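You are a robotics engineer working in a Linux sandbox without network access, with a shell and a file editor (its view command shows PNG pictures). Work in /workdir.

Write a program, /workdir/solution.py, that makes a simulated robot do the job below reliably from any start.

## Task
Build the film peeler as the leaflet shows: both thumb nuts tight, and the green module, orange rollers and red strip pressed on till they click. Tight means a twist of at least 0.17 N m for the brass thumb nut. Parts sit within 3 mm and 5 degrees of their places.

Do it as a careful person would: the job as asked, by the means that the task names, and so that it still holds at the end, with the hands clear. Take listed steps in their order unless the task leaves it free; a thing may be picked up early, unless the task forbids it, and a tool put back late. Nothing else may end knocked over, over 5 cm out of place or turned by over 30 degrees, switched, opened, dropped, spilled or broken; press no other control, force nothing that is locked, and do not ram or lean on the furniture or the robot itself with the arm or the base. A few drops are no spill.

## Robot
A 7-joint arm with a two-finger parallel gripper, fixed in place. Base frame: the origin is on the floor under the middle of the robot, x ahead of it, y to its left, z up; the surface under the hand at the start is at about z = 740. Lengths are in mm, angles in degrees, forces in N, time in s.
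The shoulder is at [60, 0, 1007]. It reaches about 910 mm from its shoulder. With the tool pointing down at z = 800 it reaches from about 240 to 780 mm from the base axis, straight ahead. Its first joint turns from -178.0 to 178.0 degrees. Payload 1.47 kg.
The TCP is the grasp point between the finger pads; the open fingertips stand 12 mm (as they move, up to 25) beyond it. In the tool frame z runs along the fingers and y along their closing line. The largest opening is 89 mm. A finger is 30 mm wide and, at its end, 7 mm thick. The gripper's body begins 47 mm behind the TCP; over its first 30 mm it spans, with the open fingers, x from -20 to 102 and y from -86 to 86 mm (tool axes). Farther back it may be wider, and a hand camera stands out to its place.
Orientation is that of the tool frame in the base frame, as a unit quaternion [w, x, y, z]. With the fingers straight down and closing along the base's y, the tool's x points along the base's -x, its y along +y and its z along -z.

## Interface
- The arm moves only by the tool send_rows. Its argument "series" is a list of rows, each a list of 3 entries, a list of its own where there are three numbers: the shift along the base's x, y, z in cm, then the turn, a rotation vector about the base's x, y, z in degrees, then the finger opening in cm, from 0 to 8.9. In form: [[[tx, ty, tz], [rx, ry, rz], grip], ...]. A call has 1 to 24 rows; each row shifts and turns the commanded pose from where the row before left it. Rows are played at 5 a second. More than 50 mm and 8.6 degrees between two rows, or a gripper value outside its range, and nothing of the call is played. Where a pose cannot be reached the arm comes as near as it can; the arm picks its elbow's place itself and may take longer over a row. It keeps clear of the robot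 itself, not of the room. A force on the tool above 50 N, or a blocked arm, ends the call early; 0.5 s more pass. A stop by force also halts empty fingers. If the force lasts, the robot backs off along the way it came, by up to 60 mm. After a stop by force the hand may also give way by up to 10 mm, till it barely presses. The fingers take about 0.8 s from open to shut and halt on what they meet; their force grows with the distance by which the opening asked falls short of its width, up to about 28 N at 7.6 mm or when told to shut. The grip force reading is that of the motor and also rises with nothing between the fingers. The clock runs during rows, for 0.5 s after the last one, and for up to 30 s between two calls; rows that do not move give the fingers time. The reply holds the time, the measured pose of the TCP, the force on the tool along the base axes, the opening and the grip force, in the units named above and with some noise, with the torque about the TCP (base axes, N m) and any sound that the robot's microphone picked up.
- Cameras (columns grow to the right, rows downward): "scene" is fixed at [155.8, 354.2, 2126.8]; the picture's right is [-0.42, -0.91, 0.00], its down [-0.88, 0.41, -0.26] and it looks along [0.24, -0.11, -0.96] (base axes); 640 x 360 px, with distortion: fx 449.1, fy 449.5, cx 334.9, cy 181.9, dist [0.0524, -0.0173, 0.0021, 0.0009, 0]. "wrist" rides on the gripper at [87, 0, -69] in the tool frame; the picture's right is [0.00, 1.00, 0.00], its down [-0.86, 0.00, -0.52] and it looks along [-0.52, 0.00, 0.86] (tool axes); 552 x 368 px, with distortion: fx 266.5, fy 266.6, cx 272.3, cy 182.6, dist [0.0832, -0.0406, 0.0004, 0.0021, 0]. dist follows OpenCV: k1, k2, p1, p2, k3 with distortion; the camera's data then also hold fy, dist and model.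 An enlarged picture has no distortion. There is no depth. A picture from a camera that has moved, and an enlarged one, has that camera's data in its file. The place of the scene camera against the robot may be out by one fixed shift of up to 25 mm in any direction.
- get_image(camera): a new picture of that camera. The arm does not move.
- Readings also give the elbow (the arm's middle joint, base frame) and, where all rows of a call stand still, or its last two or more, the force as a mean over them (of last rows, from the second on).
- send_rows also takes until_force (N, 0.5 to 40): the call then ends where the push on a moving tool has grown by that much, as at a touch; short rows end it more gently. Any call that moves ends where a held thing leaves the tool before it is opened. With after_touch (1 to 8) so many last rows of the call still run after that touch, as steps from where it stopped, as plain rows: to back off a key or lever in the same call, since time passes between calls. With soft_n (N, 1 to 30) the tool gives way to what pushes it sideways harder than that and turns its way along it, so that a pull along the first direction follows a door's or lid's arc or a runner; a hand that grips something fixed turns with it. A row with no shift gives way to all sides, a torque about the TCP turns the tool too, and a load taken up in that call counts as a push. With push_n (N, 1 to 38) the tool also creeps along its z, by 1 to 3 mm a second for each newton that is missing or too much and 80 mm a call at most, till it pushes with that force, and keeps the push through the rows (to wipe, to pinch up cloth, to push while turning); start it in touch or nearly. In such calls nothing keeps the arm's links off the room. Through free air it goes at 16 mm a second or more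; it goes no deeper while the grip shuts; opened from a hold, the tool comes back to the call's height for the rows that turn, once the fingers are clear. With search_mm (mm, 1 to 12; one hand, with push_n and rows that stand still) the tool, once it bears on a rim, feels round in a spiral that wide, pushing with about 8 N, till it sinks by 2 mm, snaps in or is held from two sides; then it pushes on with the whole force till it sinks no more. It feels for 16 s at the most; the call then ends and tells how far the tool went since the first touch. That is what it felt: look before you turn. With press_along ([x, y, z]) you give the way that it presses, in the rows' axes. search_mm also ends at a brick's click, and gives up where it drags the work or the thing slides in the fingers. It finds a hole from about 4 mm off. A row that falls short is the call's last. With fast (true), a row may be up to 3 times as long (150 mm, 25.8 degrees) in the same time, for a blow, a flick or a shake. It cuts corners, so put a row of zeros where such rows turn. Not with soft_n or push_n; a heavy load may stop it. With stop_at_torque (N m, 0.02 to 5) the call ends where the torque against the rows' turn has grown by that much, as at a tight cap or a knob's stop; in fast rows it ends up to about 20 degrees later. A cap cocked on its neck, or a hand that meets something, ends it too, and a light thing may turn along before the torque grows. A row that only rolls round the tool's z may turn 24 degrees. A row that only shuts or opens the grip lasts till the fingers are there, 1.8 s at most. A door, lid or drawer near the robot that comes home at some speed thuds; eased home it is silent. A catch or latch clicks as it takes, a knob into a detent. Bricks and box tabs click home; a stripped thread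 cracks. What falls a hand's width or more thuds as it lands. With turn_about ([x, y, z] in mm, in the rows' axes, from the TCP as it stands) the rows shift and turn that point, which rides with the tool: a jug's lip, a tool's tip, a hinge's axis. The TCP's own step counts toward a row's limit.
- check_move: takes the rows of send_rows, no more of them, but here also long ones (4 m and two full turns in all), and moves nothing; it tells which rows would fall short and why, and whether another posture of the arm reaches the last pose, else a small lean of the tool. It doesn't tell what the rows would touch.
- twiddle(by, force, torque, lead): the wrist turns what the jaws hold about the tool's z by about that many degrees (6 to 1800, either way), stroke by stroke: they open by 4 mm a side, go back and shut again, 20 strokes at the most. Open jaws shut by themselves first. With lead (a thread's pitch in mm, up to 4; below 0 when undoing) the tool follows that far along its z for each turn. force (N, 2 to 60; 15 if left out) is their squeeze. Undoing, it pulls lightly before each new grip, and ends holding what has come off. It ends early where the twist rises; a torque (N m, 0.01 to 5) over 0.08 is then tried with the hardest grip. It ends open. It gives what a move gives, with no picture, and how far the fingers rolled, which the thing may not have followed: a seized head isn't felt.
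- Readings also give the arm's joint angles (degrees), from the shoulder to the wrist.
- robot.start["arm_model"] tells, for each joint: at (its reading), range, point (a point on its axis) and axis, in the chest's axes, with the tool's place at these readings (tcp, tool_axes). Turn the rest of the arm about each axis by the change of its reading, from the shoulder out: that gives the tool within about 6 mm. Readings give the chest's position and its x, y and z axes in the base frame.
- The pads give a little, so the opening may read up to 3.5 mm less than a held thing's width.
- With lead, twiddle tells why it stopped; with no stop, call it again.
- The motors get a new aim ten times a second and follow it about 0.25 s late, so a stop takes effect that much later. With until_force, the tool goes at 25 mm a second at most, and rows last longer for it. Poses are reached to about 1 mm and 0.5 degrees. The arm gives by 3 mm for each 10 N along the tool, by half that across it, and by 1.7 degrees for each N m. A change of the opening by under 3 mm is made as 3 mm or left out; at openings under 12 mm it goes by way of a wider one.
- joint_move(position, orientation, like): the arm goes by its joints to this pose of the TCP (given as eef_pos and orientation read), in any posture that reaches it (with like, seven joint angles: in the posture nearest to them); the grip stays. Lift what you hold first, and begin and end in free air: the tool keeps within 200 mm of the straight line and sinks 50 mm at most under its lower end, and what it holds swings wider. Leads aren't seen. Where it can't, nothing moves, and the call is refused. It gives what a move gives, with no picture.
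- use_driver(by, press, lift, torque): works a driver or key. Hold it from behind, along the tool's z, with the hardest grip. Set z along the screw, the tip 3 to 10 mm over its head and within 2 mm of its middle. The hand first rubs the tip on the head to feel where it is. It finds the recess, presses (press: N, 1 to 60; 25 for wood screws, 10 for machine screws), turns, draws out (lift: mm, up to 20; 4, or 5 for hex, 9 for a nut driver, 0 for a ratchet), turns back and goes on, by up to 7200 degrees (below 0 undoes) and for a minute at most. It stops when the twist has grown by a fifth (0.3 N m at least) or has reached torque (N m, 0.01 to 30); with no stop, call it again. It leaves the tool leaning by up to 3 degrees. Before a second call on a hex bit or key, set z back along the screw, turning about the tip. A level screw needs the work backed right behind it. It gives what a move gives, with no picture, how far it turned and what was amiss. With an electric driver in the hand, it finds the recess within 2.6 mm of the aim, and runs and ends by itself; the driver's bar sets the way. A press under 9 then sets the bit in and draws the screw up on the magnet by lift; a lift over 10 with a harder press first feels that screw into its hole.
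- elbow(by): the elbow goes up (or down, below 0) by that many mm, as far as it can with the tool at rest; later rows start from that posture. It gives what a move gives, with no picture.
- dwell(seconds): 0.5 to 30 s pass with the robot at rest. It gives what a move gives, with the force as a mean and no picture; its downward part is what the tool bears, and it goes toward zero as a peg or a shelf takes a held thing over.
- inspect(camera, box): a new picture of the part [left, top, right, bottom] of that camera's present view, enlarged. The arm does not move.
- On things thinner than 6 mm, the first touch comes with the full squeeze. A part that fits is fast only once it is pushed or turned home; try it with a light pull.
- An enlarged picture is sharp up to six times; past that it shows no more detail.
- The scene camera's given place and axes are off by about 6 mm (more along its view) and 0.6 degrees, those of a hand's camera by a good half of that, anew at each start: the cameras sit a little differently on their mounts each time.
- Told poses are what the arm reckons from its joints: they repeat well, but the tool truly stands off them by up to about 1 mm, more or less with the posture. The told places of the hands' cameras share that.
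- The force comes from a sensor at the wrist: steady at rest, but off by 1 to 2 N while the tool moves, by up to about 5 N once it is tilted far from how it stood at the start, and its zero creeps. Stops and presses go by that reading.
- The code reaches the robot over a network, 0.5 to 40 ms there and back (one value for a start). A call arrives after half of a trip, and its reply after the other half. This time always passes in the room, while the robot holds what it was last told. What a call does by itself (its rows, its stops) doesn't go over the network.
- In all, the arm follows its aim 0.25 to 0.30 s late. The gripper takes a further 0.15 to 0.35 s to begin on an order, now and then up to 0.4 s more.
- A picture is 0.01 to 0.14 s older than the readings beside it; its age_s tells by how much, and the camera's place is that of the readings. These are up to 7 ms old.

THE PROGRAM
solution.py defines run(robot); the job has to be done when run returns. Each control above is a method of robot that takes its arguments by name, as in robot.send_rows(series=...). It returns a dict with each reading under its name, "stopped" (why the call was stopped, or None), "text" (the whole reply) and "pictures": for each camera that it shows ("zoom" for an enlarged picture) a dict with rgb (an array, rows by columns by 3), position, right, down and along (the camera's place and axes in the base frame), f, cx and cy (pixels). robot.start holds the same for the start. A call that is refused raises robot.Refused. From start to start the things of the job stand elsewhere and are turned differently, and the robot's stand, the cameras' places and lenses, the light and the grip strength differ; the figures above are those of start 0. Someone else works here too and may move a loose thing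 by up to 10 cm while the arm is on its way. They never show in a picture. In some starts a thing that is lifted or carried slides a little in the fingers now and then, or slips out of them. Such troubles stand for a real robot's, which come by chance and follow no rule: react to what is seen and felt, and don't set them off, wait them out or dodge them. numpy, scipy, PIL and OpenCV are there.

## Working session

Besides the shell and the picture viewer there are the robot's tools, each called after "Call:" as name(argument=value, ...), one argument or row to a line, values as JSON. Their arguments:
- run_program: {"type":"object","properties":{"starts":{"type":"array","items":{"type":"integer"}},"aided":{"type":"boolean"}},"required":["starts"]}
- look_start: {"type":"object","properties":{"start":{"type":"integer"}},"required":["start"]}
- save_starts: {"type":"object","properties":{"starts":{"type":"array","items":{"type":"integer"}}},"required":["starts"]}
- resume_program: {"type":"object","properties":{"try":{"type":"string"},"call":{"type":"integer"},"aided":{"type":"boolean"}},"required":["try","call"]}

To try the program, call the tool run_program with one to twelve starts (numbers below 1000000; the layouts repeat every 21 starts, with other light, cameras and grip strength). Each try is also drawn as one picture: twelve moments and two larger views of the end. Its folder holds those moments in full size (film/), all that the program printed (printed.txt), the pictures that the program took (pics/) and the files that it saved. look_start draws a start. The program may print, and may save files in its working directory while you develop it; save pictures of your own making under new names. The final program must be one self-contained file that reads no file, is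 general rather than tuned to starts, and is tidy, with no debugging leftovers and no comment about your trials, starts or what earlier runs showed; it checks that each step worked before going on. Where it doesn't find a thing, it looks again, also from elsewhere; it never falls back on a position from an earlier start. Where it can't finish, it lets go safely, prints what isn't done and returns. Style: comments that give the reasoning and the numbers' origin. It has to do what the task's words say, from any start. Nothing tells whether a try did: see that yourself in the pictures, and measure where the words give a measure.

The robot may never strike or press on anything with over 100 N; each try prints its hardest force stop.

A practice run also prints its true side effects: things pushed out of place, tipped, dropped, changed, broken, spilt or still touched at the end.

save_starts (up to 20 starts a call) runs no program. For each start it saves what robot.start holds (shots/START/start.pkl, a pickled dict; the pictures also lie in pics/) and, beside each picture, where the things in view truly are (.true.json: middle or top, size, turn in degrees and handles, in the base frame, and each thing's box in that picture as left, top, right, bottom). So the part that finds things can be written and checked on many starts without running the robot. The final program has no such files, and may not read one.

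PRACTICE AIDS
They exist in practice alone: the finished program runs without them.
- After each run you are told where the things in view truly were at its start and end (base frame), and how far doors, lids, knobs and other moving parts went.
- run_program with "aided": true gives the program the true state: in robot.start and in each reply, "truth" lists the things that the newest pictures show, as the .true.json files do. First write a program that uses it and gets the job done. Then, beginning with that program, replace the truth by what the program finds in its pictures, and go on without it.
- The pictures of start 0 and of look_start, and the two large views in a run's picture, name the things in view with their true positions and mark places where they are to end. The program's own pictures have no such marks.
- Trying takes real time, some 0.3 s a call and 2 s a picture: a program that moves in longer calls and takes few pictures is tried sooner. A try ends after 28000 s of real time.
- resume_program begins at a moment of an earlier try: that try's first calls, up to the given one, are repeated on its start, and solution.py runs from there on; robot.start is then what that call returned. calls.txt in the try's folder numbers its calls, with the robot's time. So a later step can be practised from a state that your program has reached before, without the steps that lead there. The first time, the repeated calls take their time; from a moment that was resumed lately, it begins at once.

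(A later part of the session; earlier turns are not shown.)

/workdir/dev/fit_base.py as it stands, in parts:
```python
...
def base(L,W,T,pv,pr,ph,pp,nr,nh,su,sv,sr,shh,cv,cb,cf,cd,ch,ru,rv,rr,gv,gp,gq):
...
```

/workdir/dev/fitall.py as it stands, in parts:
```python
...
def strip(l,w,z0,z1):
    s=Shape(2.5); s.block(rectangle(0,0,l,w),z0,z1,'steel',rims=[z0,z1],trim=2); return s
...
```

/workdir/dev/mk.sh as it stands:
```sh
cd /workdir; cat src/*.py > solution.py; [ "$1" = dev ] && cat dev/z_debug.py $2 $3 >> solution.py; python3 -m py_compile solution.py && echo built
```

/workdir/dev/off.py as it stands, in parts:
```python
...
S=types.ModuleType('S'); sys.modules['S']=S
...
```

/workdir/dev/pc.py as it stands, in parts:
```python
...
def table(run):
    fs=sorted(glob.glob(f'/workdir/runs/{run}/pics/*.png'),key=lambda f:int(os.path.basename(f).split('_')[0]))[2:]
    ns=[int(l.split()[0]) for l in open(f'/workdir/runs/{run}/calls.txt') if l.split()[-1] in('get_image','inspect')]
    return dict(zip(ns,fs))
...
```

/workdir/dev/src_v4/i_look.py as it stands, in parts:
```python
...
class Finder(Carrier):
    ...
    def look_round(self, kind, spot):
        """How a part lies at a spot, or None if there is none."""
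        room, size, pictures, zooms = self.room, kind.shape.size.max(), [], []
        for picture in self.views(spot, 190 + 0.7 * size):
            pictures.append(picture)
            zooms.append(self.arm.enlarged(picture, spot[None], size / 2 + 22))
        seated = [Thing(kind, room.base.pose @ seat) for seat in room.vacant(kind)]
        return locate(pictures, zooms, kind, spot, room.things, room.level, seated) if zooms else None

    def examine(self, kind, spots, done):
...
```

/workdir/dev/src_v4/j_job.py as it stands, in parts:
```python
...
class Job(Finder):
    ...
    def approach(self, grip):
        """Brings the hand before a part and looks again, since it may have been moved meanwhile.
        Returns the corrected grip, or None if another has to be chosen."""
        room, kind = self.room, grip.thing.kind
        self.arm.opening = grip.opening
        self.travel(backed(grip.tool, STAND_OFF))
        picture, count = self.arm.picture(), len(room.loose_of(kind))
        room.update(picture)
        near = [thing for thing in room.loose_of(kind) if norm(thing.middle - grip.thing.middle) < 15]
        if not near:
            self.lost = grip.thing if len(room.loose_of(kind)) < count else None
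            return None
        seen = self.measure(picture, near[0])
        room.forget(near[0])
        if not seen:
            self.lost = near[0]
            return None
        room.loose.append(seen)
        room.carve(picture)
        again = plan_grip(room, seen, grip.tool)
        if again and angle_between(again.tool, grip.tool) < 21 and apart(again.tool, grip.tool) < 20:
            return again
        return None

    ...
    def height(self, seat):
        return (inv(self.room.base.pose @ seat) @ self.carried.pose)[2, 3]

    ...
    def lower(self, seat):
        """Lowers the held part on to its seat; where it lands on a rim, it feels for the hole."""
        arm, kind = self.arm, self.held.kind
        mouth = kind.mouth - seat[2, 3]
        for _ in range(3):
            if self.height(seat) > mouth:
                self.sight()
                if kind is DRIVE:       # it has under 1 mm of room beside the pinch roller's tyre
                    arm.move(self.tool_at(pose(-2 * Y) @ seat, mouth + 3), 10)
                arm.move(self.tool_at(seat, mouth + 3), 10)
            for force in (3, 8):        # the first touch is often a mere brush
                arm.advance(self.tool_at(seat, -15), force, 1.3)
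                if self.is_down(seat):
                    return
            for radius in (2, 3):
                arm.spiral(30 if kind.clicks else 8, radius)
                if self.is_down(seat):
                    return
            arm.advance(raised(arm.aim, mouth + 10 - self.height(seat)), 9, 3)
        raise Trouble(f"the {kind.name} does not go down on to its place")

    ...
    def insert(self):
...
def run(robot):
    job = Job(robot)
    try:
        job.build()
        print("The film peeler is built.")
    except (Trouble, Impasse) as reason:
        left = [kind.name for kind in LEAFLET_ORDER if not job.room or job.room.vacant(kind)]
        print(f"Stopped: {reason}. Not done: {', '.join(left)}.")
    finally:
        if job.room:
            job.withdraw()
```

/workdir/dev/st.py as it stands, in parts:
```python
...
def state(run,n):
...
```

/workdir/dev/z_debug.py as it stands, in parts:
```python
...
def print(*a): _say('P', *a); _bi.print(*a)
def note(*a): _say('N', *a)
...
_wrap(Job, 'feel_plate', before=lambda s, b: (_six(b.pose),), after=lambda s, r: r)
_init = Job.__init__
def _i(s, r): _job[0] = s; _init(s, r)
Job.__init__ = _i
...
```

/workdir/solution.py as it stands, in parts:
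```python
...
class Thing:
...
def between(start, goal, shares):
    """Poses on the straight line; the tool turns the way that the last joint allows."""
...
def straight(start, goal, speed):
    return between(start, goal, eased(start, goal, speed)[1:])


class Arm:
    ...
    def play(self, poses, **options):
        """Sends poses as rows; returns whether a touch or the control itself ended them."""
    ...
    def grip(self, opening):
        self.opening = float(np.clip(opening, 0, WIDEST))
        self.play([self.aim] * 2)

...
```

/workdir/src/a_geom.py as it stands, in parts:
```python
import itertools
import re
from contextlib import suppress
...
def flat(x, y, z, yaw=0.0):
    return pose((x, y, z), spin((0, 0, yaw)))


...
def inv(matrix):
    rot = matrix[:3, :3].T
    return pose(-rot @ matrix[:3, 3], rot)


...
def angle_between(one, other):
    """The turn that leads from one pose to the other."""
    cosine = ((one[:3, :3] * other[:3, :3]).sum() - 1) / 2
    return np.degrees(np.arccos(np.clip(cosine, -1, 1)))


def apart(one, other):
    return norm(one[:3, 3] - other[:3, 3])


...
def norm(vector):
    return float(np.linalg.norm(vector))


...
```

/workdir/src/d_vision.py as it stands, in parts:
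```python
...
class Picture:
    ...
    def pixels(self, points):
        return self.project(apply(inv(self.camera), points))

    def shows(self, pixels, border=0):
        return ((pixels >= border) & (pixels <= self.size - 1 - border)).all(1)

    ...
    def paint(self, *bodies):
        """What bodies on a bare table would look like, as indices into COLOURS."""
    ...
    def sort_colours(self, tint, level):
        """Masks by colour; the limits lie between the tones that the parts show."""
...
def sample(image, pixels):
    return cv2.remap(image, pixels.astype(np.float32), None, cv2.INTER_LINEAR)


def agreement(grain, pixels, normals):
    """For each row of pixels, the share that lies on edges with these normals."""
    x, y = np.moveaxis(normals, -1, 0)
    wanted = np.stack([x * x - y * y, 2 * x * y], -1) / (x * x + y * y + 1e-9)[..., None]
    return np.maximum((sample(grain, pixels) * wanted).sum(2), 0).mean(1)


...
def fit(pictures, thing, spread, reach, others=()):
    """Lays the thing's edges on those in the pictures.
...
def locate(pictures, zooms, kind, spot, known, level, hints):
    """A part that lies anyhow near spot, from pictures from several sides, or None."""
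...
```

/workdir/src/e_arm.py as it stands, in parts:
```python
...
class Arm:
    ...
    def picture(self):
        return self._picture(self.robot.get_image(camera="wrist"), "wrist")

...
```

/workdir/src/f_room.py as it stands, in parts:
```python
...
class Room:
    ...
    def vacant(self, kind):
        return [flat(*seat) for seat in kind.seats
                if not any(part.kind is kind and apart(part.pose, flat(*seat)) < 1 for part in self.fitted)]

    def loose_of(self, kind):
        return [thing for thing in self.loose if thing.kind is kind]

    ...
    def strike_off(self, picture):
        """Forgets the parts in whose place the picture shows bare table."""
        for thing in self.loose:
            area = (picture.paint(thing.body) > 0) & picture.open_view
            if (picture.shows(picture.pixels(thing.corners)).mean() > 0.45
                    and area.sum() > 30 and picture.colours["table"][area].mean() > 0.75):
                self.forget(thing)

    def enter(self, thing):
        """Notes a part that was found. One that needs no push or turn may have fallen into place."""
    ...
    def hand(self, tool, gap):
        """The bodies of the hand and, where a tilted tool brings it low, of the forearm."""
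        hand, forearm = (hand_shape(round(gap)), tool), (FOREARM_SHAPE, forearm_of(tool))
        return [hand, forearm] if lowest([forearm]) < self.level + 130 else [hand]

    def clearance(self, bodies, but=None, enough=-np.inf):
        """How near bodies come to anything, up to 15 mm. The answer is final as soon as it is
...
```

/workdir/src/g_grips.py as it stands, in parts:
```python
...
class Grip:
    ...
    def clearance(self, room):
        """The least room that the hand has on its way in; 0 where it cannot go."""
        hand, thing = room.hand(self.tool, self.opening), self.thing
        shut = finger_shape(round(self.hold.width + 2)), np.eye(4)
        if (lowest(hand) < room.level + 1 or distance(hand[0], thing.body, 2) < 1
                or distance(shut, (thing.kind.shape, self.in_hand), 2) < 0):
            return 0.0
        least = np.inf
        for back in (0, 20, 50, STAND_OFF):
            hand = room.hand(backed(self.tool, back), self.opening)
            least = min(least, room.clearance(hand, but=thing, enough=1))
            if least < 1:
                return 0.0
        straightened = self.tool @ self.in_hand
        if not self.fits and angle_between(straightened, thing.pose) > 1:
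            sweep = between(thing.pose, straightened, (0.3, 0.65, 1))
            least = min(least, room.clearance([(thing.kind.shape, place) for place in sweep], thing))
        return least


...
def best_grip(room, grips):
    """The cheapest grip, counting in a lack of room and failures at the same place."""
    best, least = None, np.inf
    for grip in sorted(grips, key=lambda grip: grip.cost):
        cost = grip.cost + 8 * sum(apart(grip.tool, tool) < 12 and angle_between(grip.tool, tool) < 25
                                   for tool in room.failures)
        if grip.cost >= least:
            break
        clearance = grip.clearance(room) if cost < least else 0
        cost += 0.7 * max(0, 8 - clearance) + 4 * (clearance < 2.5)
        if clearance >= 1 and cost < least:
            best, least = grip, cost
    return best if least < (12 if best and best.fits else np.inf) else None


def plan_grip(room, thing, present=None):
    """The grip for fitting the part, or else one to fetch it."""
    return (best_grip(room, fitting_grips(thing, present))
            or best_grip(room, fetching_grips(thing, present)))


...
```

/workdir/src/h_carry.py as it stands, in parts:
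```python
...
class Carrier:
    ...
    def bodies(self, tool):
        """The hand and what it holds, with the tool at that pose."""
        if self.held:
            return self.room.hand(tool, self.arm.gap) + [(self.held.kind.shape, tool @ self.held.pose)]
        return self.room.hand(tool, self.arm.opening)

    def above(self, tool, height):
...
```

```bash
cd /workdir && sed -n 255,372p runs/015_start34/log.txt | grep -v "^N    c" | cut -c1-210; echo; sed -n 205,216p runs/015_start0/log.txt | cut -c1-200;  sed -n 432,441p runs/015_start0/log.txt | cut -c1-200
```

```text
N    at -0.24
N    home -0.24
 #143 send2 t230  [620.9, 116.5, 793.3] F [-0.2, -0.5, -0.2] g 24.7 j [6, 32, 6, 103, -5, 45, 15]  
 #144 send4 t232  [621.2, 116.7, 838.8] F [-0.4, -0.3, 0.1] g 24.7 j [6, 28, 6, 101, -4, 51, 14]  
 #145 get_image
 #146 inspect
  fit servo [ 0.03  0.91  0.02 -0.03 -0.49  0.4 ] score 0.84 n111 l0
choose -> bar(513,396,740 y111 l0 s0.81) FIT w13.6 at0 op20 tilt0 roll70 end0 left0 cost1.2 cpu0
 #147 send24 t238  [512.8, 396.2, 865.9] F [-0.4, 0.0, 0.0] g 20.1 j [16, 35, 31, 91, -20, 60, -57]  
 #148 send1 t238  [512.9, 396.1, 865.7] F [-0.4, 0.0, -0.1] g 20.1 j [16, 35, 31, 91, -20, 59, -57]  
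 #149 get_image
approach -> AGAIN lost=bar(513,396,740 y111 l0 s0.81) cpu0
SEARCH bar(513,396,740 y111 l0 s0.81)
 #150 send3 t240  [512.5, 396.2, 914.5] F [-0.5, -0.1, 0.0] g 20.1 j [16, 32, 32, 88, -18, 66, -59]  
 #151 send24 t246  [589.3, 354.9, 949.9] F [-0.2, -0.1, 0.1] g 88.9 j [29, 35, 7, 71, -5, 74, 54]  
 #152 send6 t248  [595.8, 351.5, 980.9] F [-0.1, -0.2, 0.1] g 88.9 j [30, 36, 6, 65, -4, 79, 64]  
 #153 get_image
LOOK_ROUND [518.28 386.71 749.75]
 #154 send3 t250  [590.2, 345.6, 961.5] F [0.0, -0.4, 0.1] g 88.9 j [30, 34, 5, 71, -3, 75, 65]  
 #155 get_image
 #156 inspect
 #157 send11 t252  [523.4, 387.0, 977.4] F [-0.5, 0.4, 0.1] g 88.9 j [35, 14, 9, 103, -19, 48, 50]  
 #158 get_image
 #159 inspect
 #160 send24 t258  [490.2, 464.8, 961.4] F [-0.2, 0.2, -0.2] g 88.9 j [29, 36, 28, 71, -16, 76, -54]  
 #161 get_image
 #162 inspect
look_round -> bar(512,396,740 y111 l0 s0.82) cpu5
choose -> bar(512,396,740 y111 l0 s0.82) FIT w13.6 at0 op20 tilt0 roll70 end0 left0 cost1.2 cpu0
 #163 send9 t266  [512.8, 395.8, 865.2] F [-0.2, -0.1, -0.1] g 19.8 j [20, 34, 26, 91, -16, 59, -60]  
 #164 get_image
approach -> AGAIN lost=bar(512,396,740 y111 l0 s0.82) cpu0
SEARCH bar(512,396,740 y111 l0 s0.82)
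 #165 send3 t268  [512.1, 395.8, 913.9] F [-0.5, 0.2, 0.2] g 19.8 j [20, 30, 27, 88, -15, 65, -61]  
 #166 send24 t274  [588.4, 354.9, 949.8] F [0.2, -0.2, -0.1] g 88.9 j [32, 35, 3, 72, -2, 74, 53]  
 #167 send6 t276  [595.7, 350.7, 981.0] F [-0.1, 0.0, 0.0] g 88.9 j [32, 35, 1, 65, -1, 79, 62]  
 #168 get_image
LOOK_ROUND [517.96 386.02 749.75]
 #169 send3 t277  [590.5, 344.7, 962.4] F [-0.1, -0.2, 0.1] g 88.9 j [32, 33, 1, 72, 0, 75, 63]  
 #170 get_image
 #171 inspect
 #172 send17 t281  [581.9, 440.0, 961.4] F [-0.4, -0.1, 0.0] g 88.9 j [35, 51, 12, 43, -10, 87, 3]  
 #173 get_image
 #174 inspect
 #175 send17 t285  [490.3, 464.3, 961.4] F [-0.2, -0.1, 0.0] g 88.9 j [30, 36, 26, 71, -16, 76, -55]  
 #176 get_image
 #177 inspect
look_round -> bar(513,396,740 y111 l0 s0.99) cpu5
choose -> bar(513,396,740 y111 l0 s0.99) FIT w13.6 at0 op20 tilt0 roll70 end0 left0 cost1.2 cpu0
 #178 send9 t294  [512.9, 396.8, 865.7] F [0.1, 0.2, 0.2] g 20.1 j [20, 34, 27, 91, -17, 59, -59]  
 #179 get_image
approach -> AGAIN lost=bar(513,396,740 y111 l0 s0.99) cpu0
SEARCH bar(513,396,740 y111 l0 s0.99)
 #180 send3 t295  [512.7, 397.0, 914.5] F [-0.1, 0.0, 0.0] g 20.1 j [20, 31, 28, 87, -15, 66, -60]  
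 #181 send24 t302  [589.1, 355.0, 950.0] F [0.2, -0.4, -0.3] g 88.9 j [31, 35, 4, 72, -2, 73, 53]  
 #182 send6 t304  [596.1, 351.6, 981.1] F [0.1, 0.2, 0.1] g 88.9 j [32, 36, 2, 65, -1, 79, 62]  
 #183 get_image
LOOK_ROUND [518.37 385.77 749.75]
 #184 send3 t305  [590.5, 344.5, 962.2] F [0.0, -0.5, -0.2] g 88.9 j [32, 33, 2, 72, -1, 75, 63]  
 #185 get_image
 #186 inspect
 #187 send16 t309  [582.1, 439.6, 961.8] F [0.0, -0.1, 0.2] g 88.9 j [35, 51, 13, 43, -10, 87, 4]  
 #188 get_image
 #189 inspect
 #190 send17 t313  [491.2, 464.2, 962.5] F [0.1, -0.1, 0.1] g 88.9 j [30, 36, 27, 71, -16, 77, -54]  
 #191 get_image
 #192 inspect
look_round -> bar(512,396,740 y111 l0 s0.98) cpu5
choose -> bar(512,396,740 y111 l0 s0.98) FIT w13.6 at0 op20 tilt0 roll70 end0 left0 cost1.2 cpu0
 #193 send9 t321  [513.1, 396.9, 865.3] F [0.0, 0.0, 0.0] g 19.8 j [21, 34, 26, 91, -16, 59, -60]  
 #194 get_image
 #195 inspect
  fit clamp bar [-0.15  0.46  0.   -0.    0.    0.02] score 0.83 n283 l0
approach -> ok cpu0
TAKE bar(512,396,740 y111 l0 s0.83) FIT w13.6 at0 op20 tilt0 roll70 end0 left0 cost0.0
 #196 send3 t323  [512.8, 396.7, 795.0] F [-0.2, 0.1, -0.2] g 19.8 j [22, 40, 23, 94, -19, 51, -58]  
 #197 send8 t325 {'until_force': 3} [512.8, 395.7, 765.6] F [0.0, 0.1, 0.1] g 19.8 j [23, 42, 22, 94, -20, 47, -58]  
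 #198 send2 t326  [512.7, 395.7, 765.4] F [0.1, 0.3, 0.1] g 14.1 j [23, 42, 22, 94, -21, 47, -57]  
INSERT clamp bar
 #199 send20 t331  [609.2, 170.5, 835.8] F [-0.3, 0.0, -0.5] g 14.1 j [2, 30, 18, 101, -11, 51, -66]  
 #200 get_image
 #201 inspect
  fit clamp bar [ 0.31  0.03 -0.27  0.   -0.   -0.06] score 0.71 n176 l0
  fit clamp bar [-0.24 -0.05 -1.05  0.   -0.   -0.11] score 0.80 n169 l0
  fit clamp bar [-0.23 -0.05  0.83  0.   -0.   -0.11] score 0.79 n170 l0
  fit base [ 0.38 -0.23  0.03  0.    0.    0.04] score 0.93 n227 l0
N    sight [-0.23 -0.05 -3.05] 0.8 [ 0.38 -0.23  0.03] 0.93
 #202 send1 t332  [609.2, 169.3, 831.5] F [0.3, -0.3, -0.2] g 14.1 j [2, 30, 18, 101, -11, 51, -66]  

 #120 inspect
  fit servo [ 0.07  0.88  0.36  0.04 -0.08  0.19] score 0.91 n100 l0
choose -> servo(720,230,739 y-70 l0 s0.87) FETCH w17.9 at0 op28 tilt10 roll1 end10 left0 cost1.8 cpu0
 #121 send10 t206  [695.4, 220.6, 866.7] F [-0.1, -0.2, -0.1] g 28.0 j [18, 38, 1, 83, -1, 49, 0]  
 #122 get_image
 #123 inspect
  fit servo [ 0.2  -0.15  0.    0.    0.   -0.13] score 0.77 n132 l0
  fit servo [-0.2   0.23  0.    0.    0.   -0.16] score 0.46 n132 l0
  fit servo [ 0.32 -1.55  0.    0.   -0.   -0.21] score 0.88 n116 l180
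approach -> AGAIN lost=servo(720,230,739 y-69 l0 s0.94) cpu1
SEARCH servo(720,230,739 y-69 l0 s0.94)
 #124 send3 t208  [695.0, 221.1, 916.9] F [0.0, -0.1, 0.1] g 28.0 j [18, 35, 1, 80, -1, 56, 0]  
  fit thumb nut [ 0.02  0.31  0.06  0.49  1.26 -0.  ] score 0.82 n57 l0
choose -> nut(726,460,739 y151 l0 s0.99) FETCH w24.4 at0 op34 tilt30 roll-4 end30 left0 cost4.1 cpu0
 #248 send12 t579  [681.7, 433.3, 857.1] F [0.0, 0.3, 0.4] g 33.5 j [34, 46, 1, 80, -6, 24, 9]  
 #249 get_image
 #250 inspect
  fit thumb nut [-0.39  0.02  0.    0.    0.   -0.01] score 0.48 n50 l0
  fit thumb nut [-0.38  0.22  0.   -0.    0.   -0.01] score 0.28 n74 l180
approach -> AGAIN lost=nut(726,461,739 y95 l0 s1.00) cpu0
SEARCH nut(726,461,739 y95 l0 s1.00)
 #251 send4 t580  [681.7, 433.5, 918.1] F [0.0, 0.3, 0.0] g 33.5 j [34, 41, 2, 78, -6, 31, 8]  
```

```bash
cd /workdir && cat > /tmp/t6.py <<'E'
import sys; sys.path.insert(0,'/workdir/dev')
from st import *
room,pic,lost=state('015_start34',147)
bar=room.loose_of(S.BAR)[0]; ims=[]
for n in (149,164,179,194):
    p=pic(n); p.sort_colours(room.tint,room.level)
    area=(p.paint(bar.body)>0)&p.open_view
    f=S.fit([p],bar,S.LYING,3)
    print(n,p.colours['table'][area].mean(),p.colours['steel'][area].mean(),f.score,f.edges)
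    ims.append(np.hstack([p.rgb[...,::-1],cv2.cvtColor(p.colours['table'].astype(np.uint8)*255,cv2.COLOR_GRAY2BGR)]))
cv2.imwrite('/workdir/pics/s.png',np.vstack([ims[0],ims[3]]))
E
python3 /tmp/t6.py
```

```text
149 0.9370556252613969 0.8887494772061899 0.9928571428571429 280
164 0.8662248912818389 0.8902464278318493 0.9892857142857143 280
179 0.9342791571041101 0.8645941998748174 1.0 280
194 0.7207846410684474 0.9085976627712855 0.9928571428571429 280
```

View /workdir/pics/s.png

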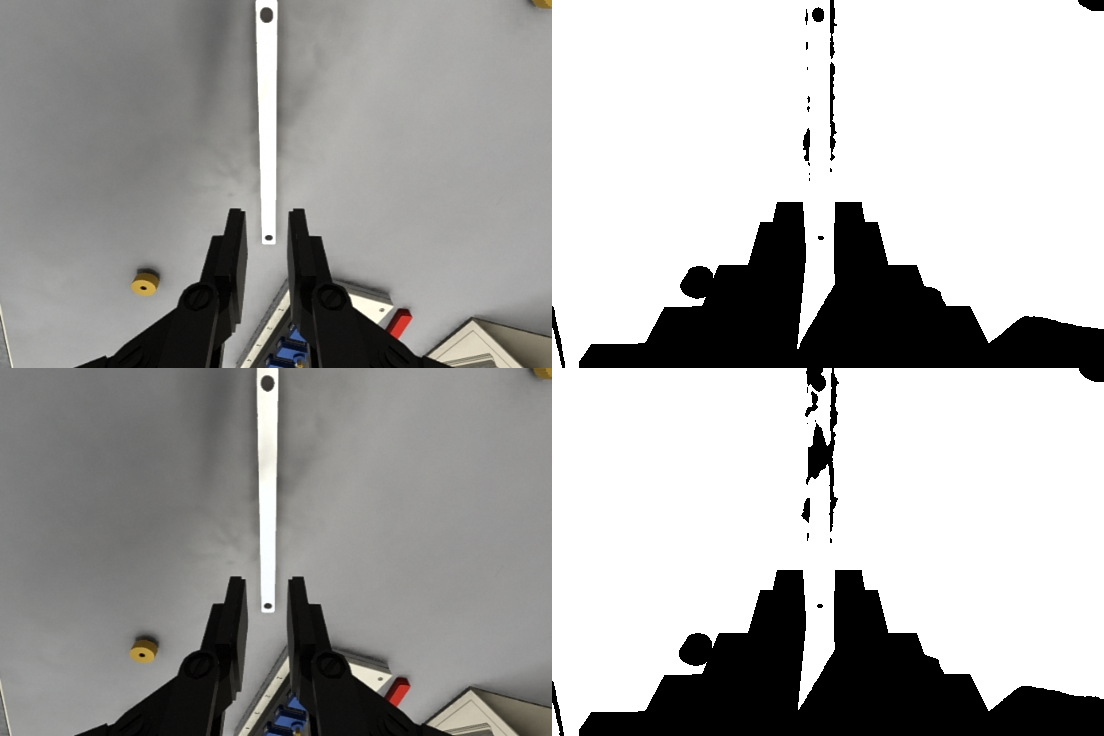

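```bash
cd /workdir && cp -r src dev/src_v5 && python3 - <<'E'
import re
def sub(f,a,b):
    s=open(f).read(); assert s.count(a)==1,(f,a,s.count(a)); open(f,'w').write(s.replace(a,b))
sub('src/f_room.py','''            area = (picture.paint(thing.body) > 0) & picture.open_view
            if (picture.shows(picture.pixels(thing.corners)).mean() > 0.45
                    and area.sum() > 30 and picture.colours["table"][area].mean() > 0.75):
''','''            area = (picture.paint(thing.body) > 0) & picture.open_view
            # Steel that gleams white is as colourless as the table.
            bare = picture.colours["table"] & ~picture.colours[thing.kind.colour]
            if (picture.shows(picture.pixels(thing.corners)).mean() > 0.45
                    and area.sum() > 30 and bare[area].mean() > 0.75):
''')
for f in ('src/d_vision.py','src/j_job.py'):
    s=open(f).read(); s=re.sub(r'(?m)^ *note\(.*\n','',s); open(f,'w').write(s)
E
grep -n "note" src/*; awk 'length>100 {print FILENAME":"FNR": "$0}' src/*.py
```

```text
src/a_geom.py:221:         chosen = [self.solids[i].corners for i in random.choice(len(volumes), 40, p=volumes / volumes.sum())]
src/d_vision.py:8: LYING = (10, 10, 0, 0, 0, 20)           # the spread for fitting a thing that can only slide and turn
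src/d_vision.py:274:     return in_view, np.average(shares, weights=weights) * min(1, colours["table"][ring].mean() / 0.6)
src/d_vision.py:352:             total += sample(patch, picture.pixels(cloud)).mean(1) + agreement(grain, pixels, normals)
src/d_vision.py:360:     turns = Rotation.from_rotvec(random.uniform(-4, 4, (count, 1)) * Z) * Rotation.from_quat(quaternions)
src/d_vision.py:364:         new_turns = Rotation.from_rotvec(random.normal(size=(count, 3)) * freedom * 0.35 * step) * turns
src/d_vision.py:426:     """Whether a reading is that of a known thing, or lies in one (a 3 mm pin may run through it)."""
src/f_room.py:32:                 if not any(part.kind is kind and apart(part.pose, flat(*seat)) < 1 for part in self.fitted)]
src/f_room.py:80:         """Notes a part that was found. One that needs no push or turn may have fallen into place."""
src/g_grips.py:44:             least = min(least, room.clearance([(thing.kind.shape, place) for place in sweep], thing))
src/g_grips.py:91:     usable = not kind.period or any(abs(hold.axis @ np.cross(face, Z)) > 0.5 for hold in kind.spares)
src/g_grips.py:136:         cost = grip.cost + 8 * sum(apart(grip.tool, tool) < 12 and angle_between(grip.tool, tool) < 25
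src/g_grips.py:154:     """The tool's pose for setting a part down where the next grip has room, and how it lies then."""
src/h_carry.py:27:             return self.room.hand(tool, self.arm.gap) + [(self.held.kind.shape, tool @ self.held.pose)]
src/h_carry.py:72:         heights = np.minimum(np.maximum.accumulate(heights), np.maximum.accumulate(heights[::-1])[::-1])
src/h_carry.py:77:         self.arm.play(straight(start, route[0], speed) + route[1:] + straight(route[-1], goal, speed))
src/h_carry.py:102:             if gap > 2:         # with nothing there, the part was moved and the grip is not to blame
src/i_look.py:115:         return locate(pictures, zooms, kind, spot, room.things, room.level, seated) if zooms else None
src/j_job.py:45:         near = [thing for thing in room.loose_of(kind) if norm(thing.middle - grip.thing.middle) < 15]
src/j_job.py:57:         if again and angle_between(again.tool, grip.tool) < 21 and apart(again.tool, grip.tool) < 20:
```

```bash
cd /workdir && python3 - <<'E'
def sub(f,a,b):
    f='src/'+f; s=open(f).read(); assert s.count(a)==1,(f,a,s.count(a)); open(f,'w').write(s.replace(a,b))
sub('a_geom.py','import itertools\n','''"""Builds the film peeler in the leaflet's order: green module, frame, four servos, clamp bar,
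two thumb nuts, four pinch rollers, four orange rollers, red strip.

The fits leave under a millimetre of play, far less than the cameras' told places are good for.
So the wrist camera is first calibrated on the base, and all is then measured with it, by laying
the edges of a model of each part on those in the picture. A part is looked at again just before
it is taken, measured in the fingers over its seat, and lowered by touch. It counts as fitted once
it has clicked or is seen on its seat, a nut only after the torque has stopped it. A part that has
been moved or has slipped is looked for and taken afresh; one that lies where it cannot be held
for fitting is first set down in a better place.
"""
import itertools
''')
sub('a_geom.py','''        chosen = [self.solids[i].corners for i in random.choice(len(volumes), 40, p=volumes / volumes.sum())]
''','''        picks = random.choice(len(volumes), 40, p=volumes / volumes.sum())
        chosen = [self.solids[i].corners for i in picks]
''')
sub('d_vision.py','''LYING = (10, 10, 0, 0, 0, 20)           # the spread for fitting a thing that can only slide and turn
''','''LYING = (10, 10, 0, 0, 0, 20)       # the spread for fitting a thing that can only slide and turn
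''')
sub('d_vision.py','''    return in_view, np.average(shares, weights=weights) * min(1, colours["table"][ring].mean() / 0.6)
''','''    stands_free = min(1, colours["table"][ring].mean() / 0.6)   # neighbours may take up the rest
    return in_view, np.average(shares, weights=weights) * stands_free
''')
sub('d_vision.py','''            total += sample(patch, picture.pixels(cloud)).mean(1) + agreement(grain, pixels, normals)
''','''            filled = sample(patch, picture.pixels(cloud)).mean(1)
            total += filled + agreement(grain, pixels, normals)
''')
sub('d_vision.py','''    turns = Rotation.from_rotvec(random.uniform(-4, 4, (count, 1)) * Z) * Rotation.from_quat(quaternions)
''','''    yaws = Rotation.from_rotvec(random.uniform(-4, 4, (count, 1)) * Z)
    turns = yaws * Rotation.from_quat(quaternions)
''')
sub('d_vision.py','''        new_turns = Rotation.from_rotvec(random.normal(size=(count, 3)) * freedom * 0.35 * step) * turns
''','''        jolts = random.normal(size=(count, 3)) * freedom * 0.35 * step
        new_turns = Rotation.from_rotvec(jolts) * turns
''')
sub('d_vision.py','''    """Whether a reading is that of a known thing, or lies in one (a 3 mm pin may run through it)."""
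''','''    """Whether a reading is that of a known thing, or lies in one, deeper than a pin's radius."""
''')
sub('f_room.py','''        return [flat(*seat) for seat in kind.seats
                if not any(part.kind is kind and apart(part.pose, flat(*seat)) < 1 for part in self.fitted)]
''','''        taken = [part.pose for part in self.fitted if part.kind is kind]
        return [flat(*seat) for seat in kind.seats
                if all(apart(place, flat(*seat)) > 1 for place in taken)]
''')
sub('f_room.py','''        """Notes a part that was found. One that needs no push or turn may have fallen into place."""
''','''        """Notes a part that was found. If it needs no push or turn, it may have fallen home."""
''')
sub('g_grips.py','''            sweep = between(thing.pose, straightened, (0.3, 0.65, 1))
            least = min(least, room.clearance([(thing.kind.shape, place) for place in sweep], thing))
''','''            places = between(thing.pose, straightened, (0.3, 0.65, 1))
            sweep = [(thing.kind.shape, place) for place in places]
            least = min(least, room.clearance(sweep, but=thing))
''')
sub('g_grips.py','''    usable = not kind.period or any(abs(hold.axis @ np.cross(face, Z)) > 0.5 for hold in kind.spares)
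    return 1 if usable else 2
''','''    by_axis = any(abs(hold.axis @ np.cross(face, Z)) > 0.5 for hold in kind.spares)
    return 1 if by_axis or not kind.period else 2
''')
sub('g_grips.py','''        cost = grip.cost + 8 * sum(apart(grip.tool, tool) < 12 and angle_between(grip.tool, tool) < 25
                                   for tool in room.failures)
        if grip.cost >= least:
            break
''','''        if grip.cost >= least:
            break
        failures = sum(apart(grip.tool, tool) < 12 and angle_between(grip.tool, tool) < 25
                       for tool in room.failures)
        cost = grip.cost + 8 * failures
''')
sub('g_grips.py','''    return best if least < (12 if best and best.fits else np.inf) else None
''','''    # Rather than risk a poor grip for fitting, the part is fetched to a better place.
    return None if best and best.fits and least >= 12 else best
''')
sub('g_grips.py','''    """The tool's pose for setting a part down where the next grip has room, and how it lies then."""
''','''    """The tool's pose for setting a part down with room for the next grip, and how it lies then.
    From 400 to 680 mm off the first axis, the tool can point straight down at any roll."""
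''')
sub('h_carry.py','''        if self.held:
            return self.room.hand(tool, self.arm.gap) + [(self.held.kind.shape, tool @ self.held.pose)]
        return self.room.hand(tool, self.arm.opening)
''','''        if not self.held:
            return self.room.hand(tool, self.arm.opening)
        return self.room.hand(tool, self.arm.gap) + [(self.held.kind.shape, tool @ self.held.pose)]
''')
sub('h_carry.py','''        heights = np.minimum(np.maximum.accumulate(heights), np.maximum.accumulate(heights[::-1])[::-1])
''','''        heights = np.minimum(np.maximum.accumulate(heights),
                             np.maximum.accumulate(heights[::-1])[::-1])
''')
sub('h_carry.py','''        self.arm.play(straight(start, route[0], speed) + route[1:] + straight(route[-1], goal, speed))
''','''        up, down = straight(start, route[0], speed), straight(route[-1], goal, speed)
        self.arm.play(up + route[1:] + down)
''')
sub('h_carry.py','''            if gap > 2:         # with nothing there, the part was moved and the grip is not to blame
''','''            if gap > 2:     # with nothing there, the part was moved and the grip is not to blame
''')
sub('i_look.py','''        seated = [Thing(kind, room.base.pose @ seat) for seat in room.vacant(kind)]
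        return locate(pictures, zooms, kind, spot, room.things, room.level, seated) if zooms else None
''','''        if not pictures:
            return None
        seated = [Thing(kind, room.base.pose @ seat) for seat in room.vacant(kind)]
        return locate(pictures, zooms, kind, spot, room.things, room.level, seated)
''')
sub('j_job.py','''        near = [thing for thing in room.loose_of(kind) if norm(thing.middle - grip.thing.middle) < 15]
''','''        near = [thing for thing in room.loose_of(kind)
                if norm(thing.middle - grip.thing.middle) < 15]
''')
sub('j_job.py','''        again = plan_grip(room, seen, grip.tool)
        if again and angle_between(again.tool, grip.tool) < 21 and apart(again.tool, grip.tool) < 20:
            return again
''','''        # A grip that differs by more than one step of skew needs its own approach.
        new = plan_grip(room, seen, grip.tool)
        if new and angle_between(new.tool, grip.tool) < 21 and apart(new.tool, grip.tool) < 20:
            return new
''')
sub('j_job.py','''            for force in (3, 8):        # the first touch is often a mere brush
''','''            for force in (3, 8):        # a light touch may be a mere brush along the side
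''')
sub('j_job.py','''    except (Trouble, Impasse) as reason:''','''    except (Trouble, Impasse, robot.Refused) as reason:''')
E
awk 'length>100 {print FILENAME":"FNR": "$0}' src/*.py; sh dev/mk.sh && wc solution.py && python3 - <<'E'
# unused names check
import ast,re
src=open('/workdir/solution.py').read(); t=ast.parse(src)
names=set()
for n in ast.walk(t):
    if isinstance(n,(ast.FunctionDef,ast.ClassDef)): names.add(n.name)
for n in t.body:
    if isinstance(n,ast.Assign):
        for x in ast.walk(n.targets[0]):
            if isinstance(x,ast.Name): names.add(x.id)
    if isinstance(n,(ast.Import,ast.ImportFrom)):
        for a in n.names: names.add((a.asname or a.name))
for x in sorted(names):
    if len(re.findall(r'\b'+x+r'\b',src))<2: print('unused',x)
for f in ast.walk(t):
    if isinstance(f,ast.FunctionDef):
        st={x.id for x in ast.walk(f) if isinstance(x,ast.Name) and isinstance(x.ctx,ast.Store)}|{a.arg for a in f.args.args}
        ld={x.id for x in ast.walk(f) if isinstance(x,ast.Name) and isinstance(x.ctx,ast.Load)}
        if st-ld-{'_','self'}: print(f.name,st-ld-{'_','self'})
E
```

```text
built
  2159  12414 101072 solution.py
```

```bash
cd /workdir && python3 - <<'E'
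def sub(f,a,b):
    s=open(f).read(); assert s.count(a)==1,(f,a,s.count(a)); open(f,'w').write(s.replace(a,b))
sub('src/g_grips.py','the tool can point straight down at any roll.','the tool points straight down with ease.')
sub('dev/z_debug.py','_init = Job.__init__\n','''_isd = Job.is_down
def _is_down(s, seat): note("   at", round(s.height(seat), 2)); return _isd(s, seat)
Job.is_down = _is_down
_sg = Job.sight
def _sight(s):
    h, b = s.held.pose, s.room.base.pose; _sg(s)
    note("   sight", (inv(h) @ s.held.pose)[:3, 3], 1.0, (inv(b) @ s.room.base.pose)[:3, 3], 1.0)
Job.sight = _sight
_init = Job.__init__
''')
E
sh dev/mk.sh dev && timeout 400 python3 dev/mock.py 2 3 0.01 2>&1 | tail -8
```

```text
built
Setback: the fingers shut to 0.0 mm at the thumb nut.
Setback: the arm was stopped: the held thing left the tool.
Setback: the arm was stopped: the held thing left the tool.
Setback: the arm was stopped: the held thing left the tool.
The film peeler is built.
placed 18 of 18
```

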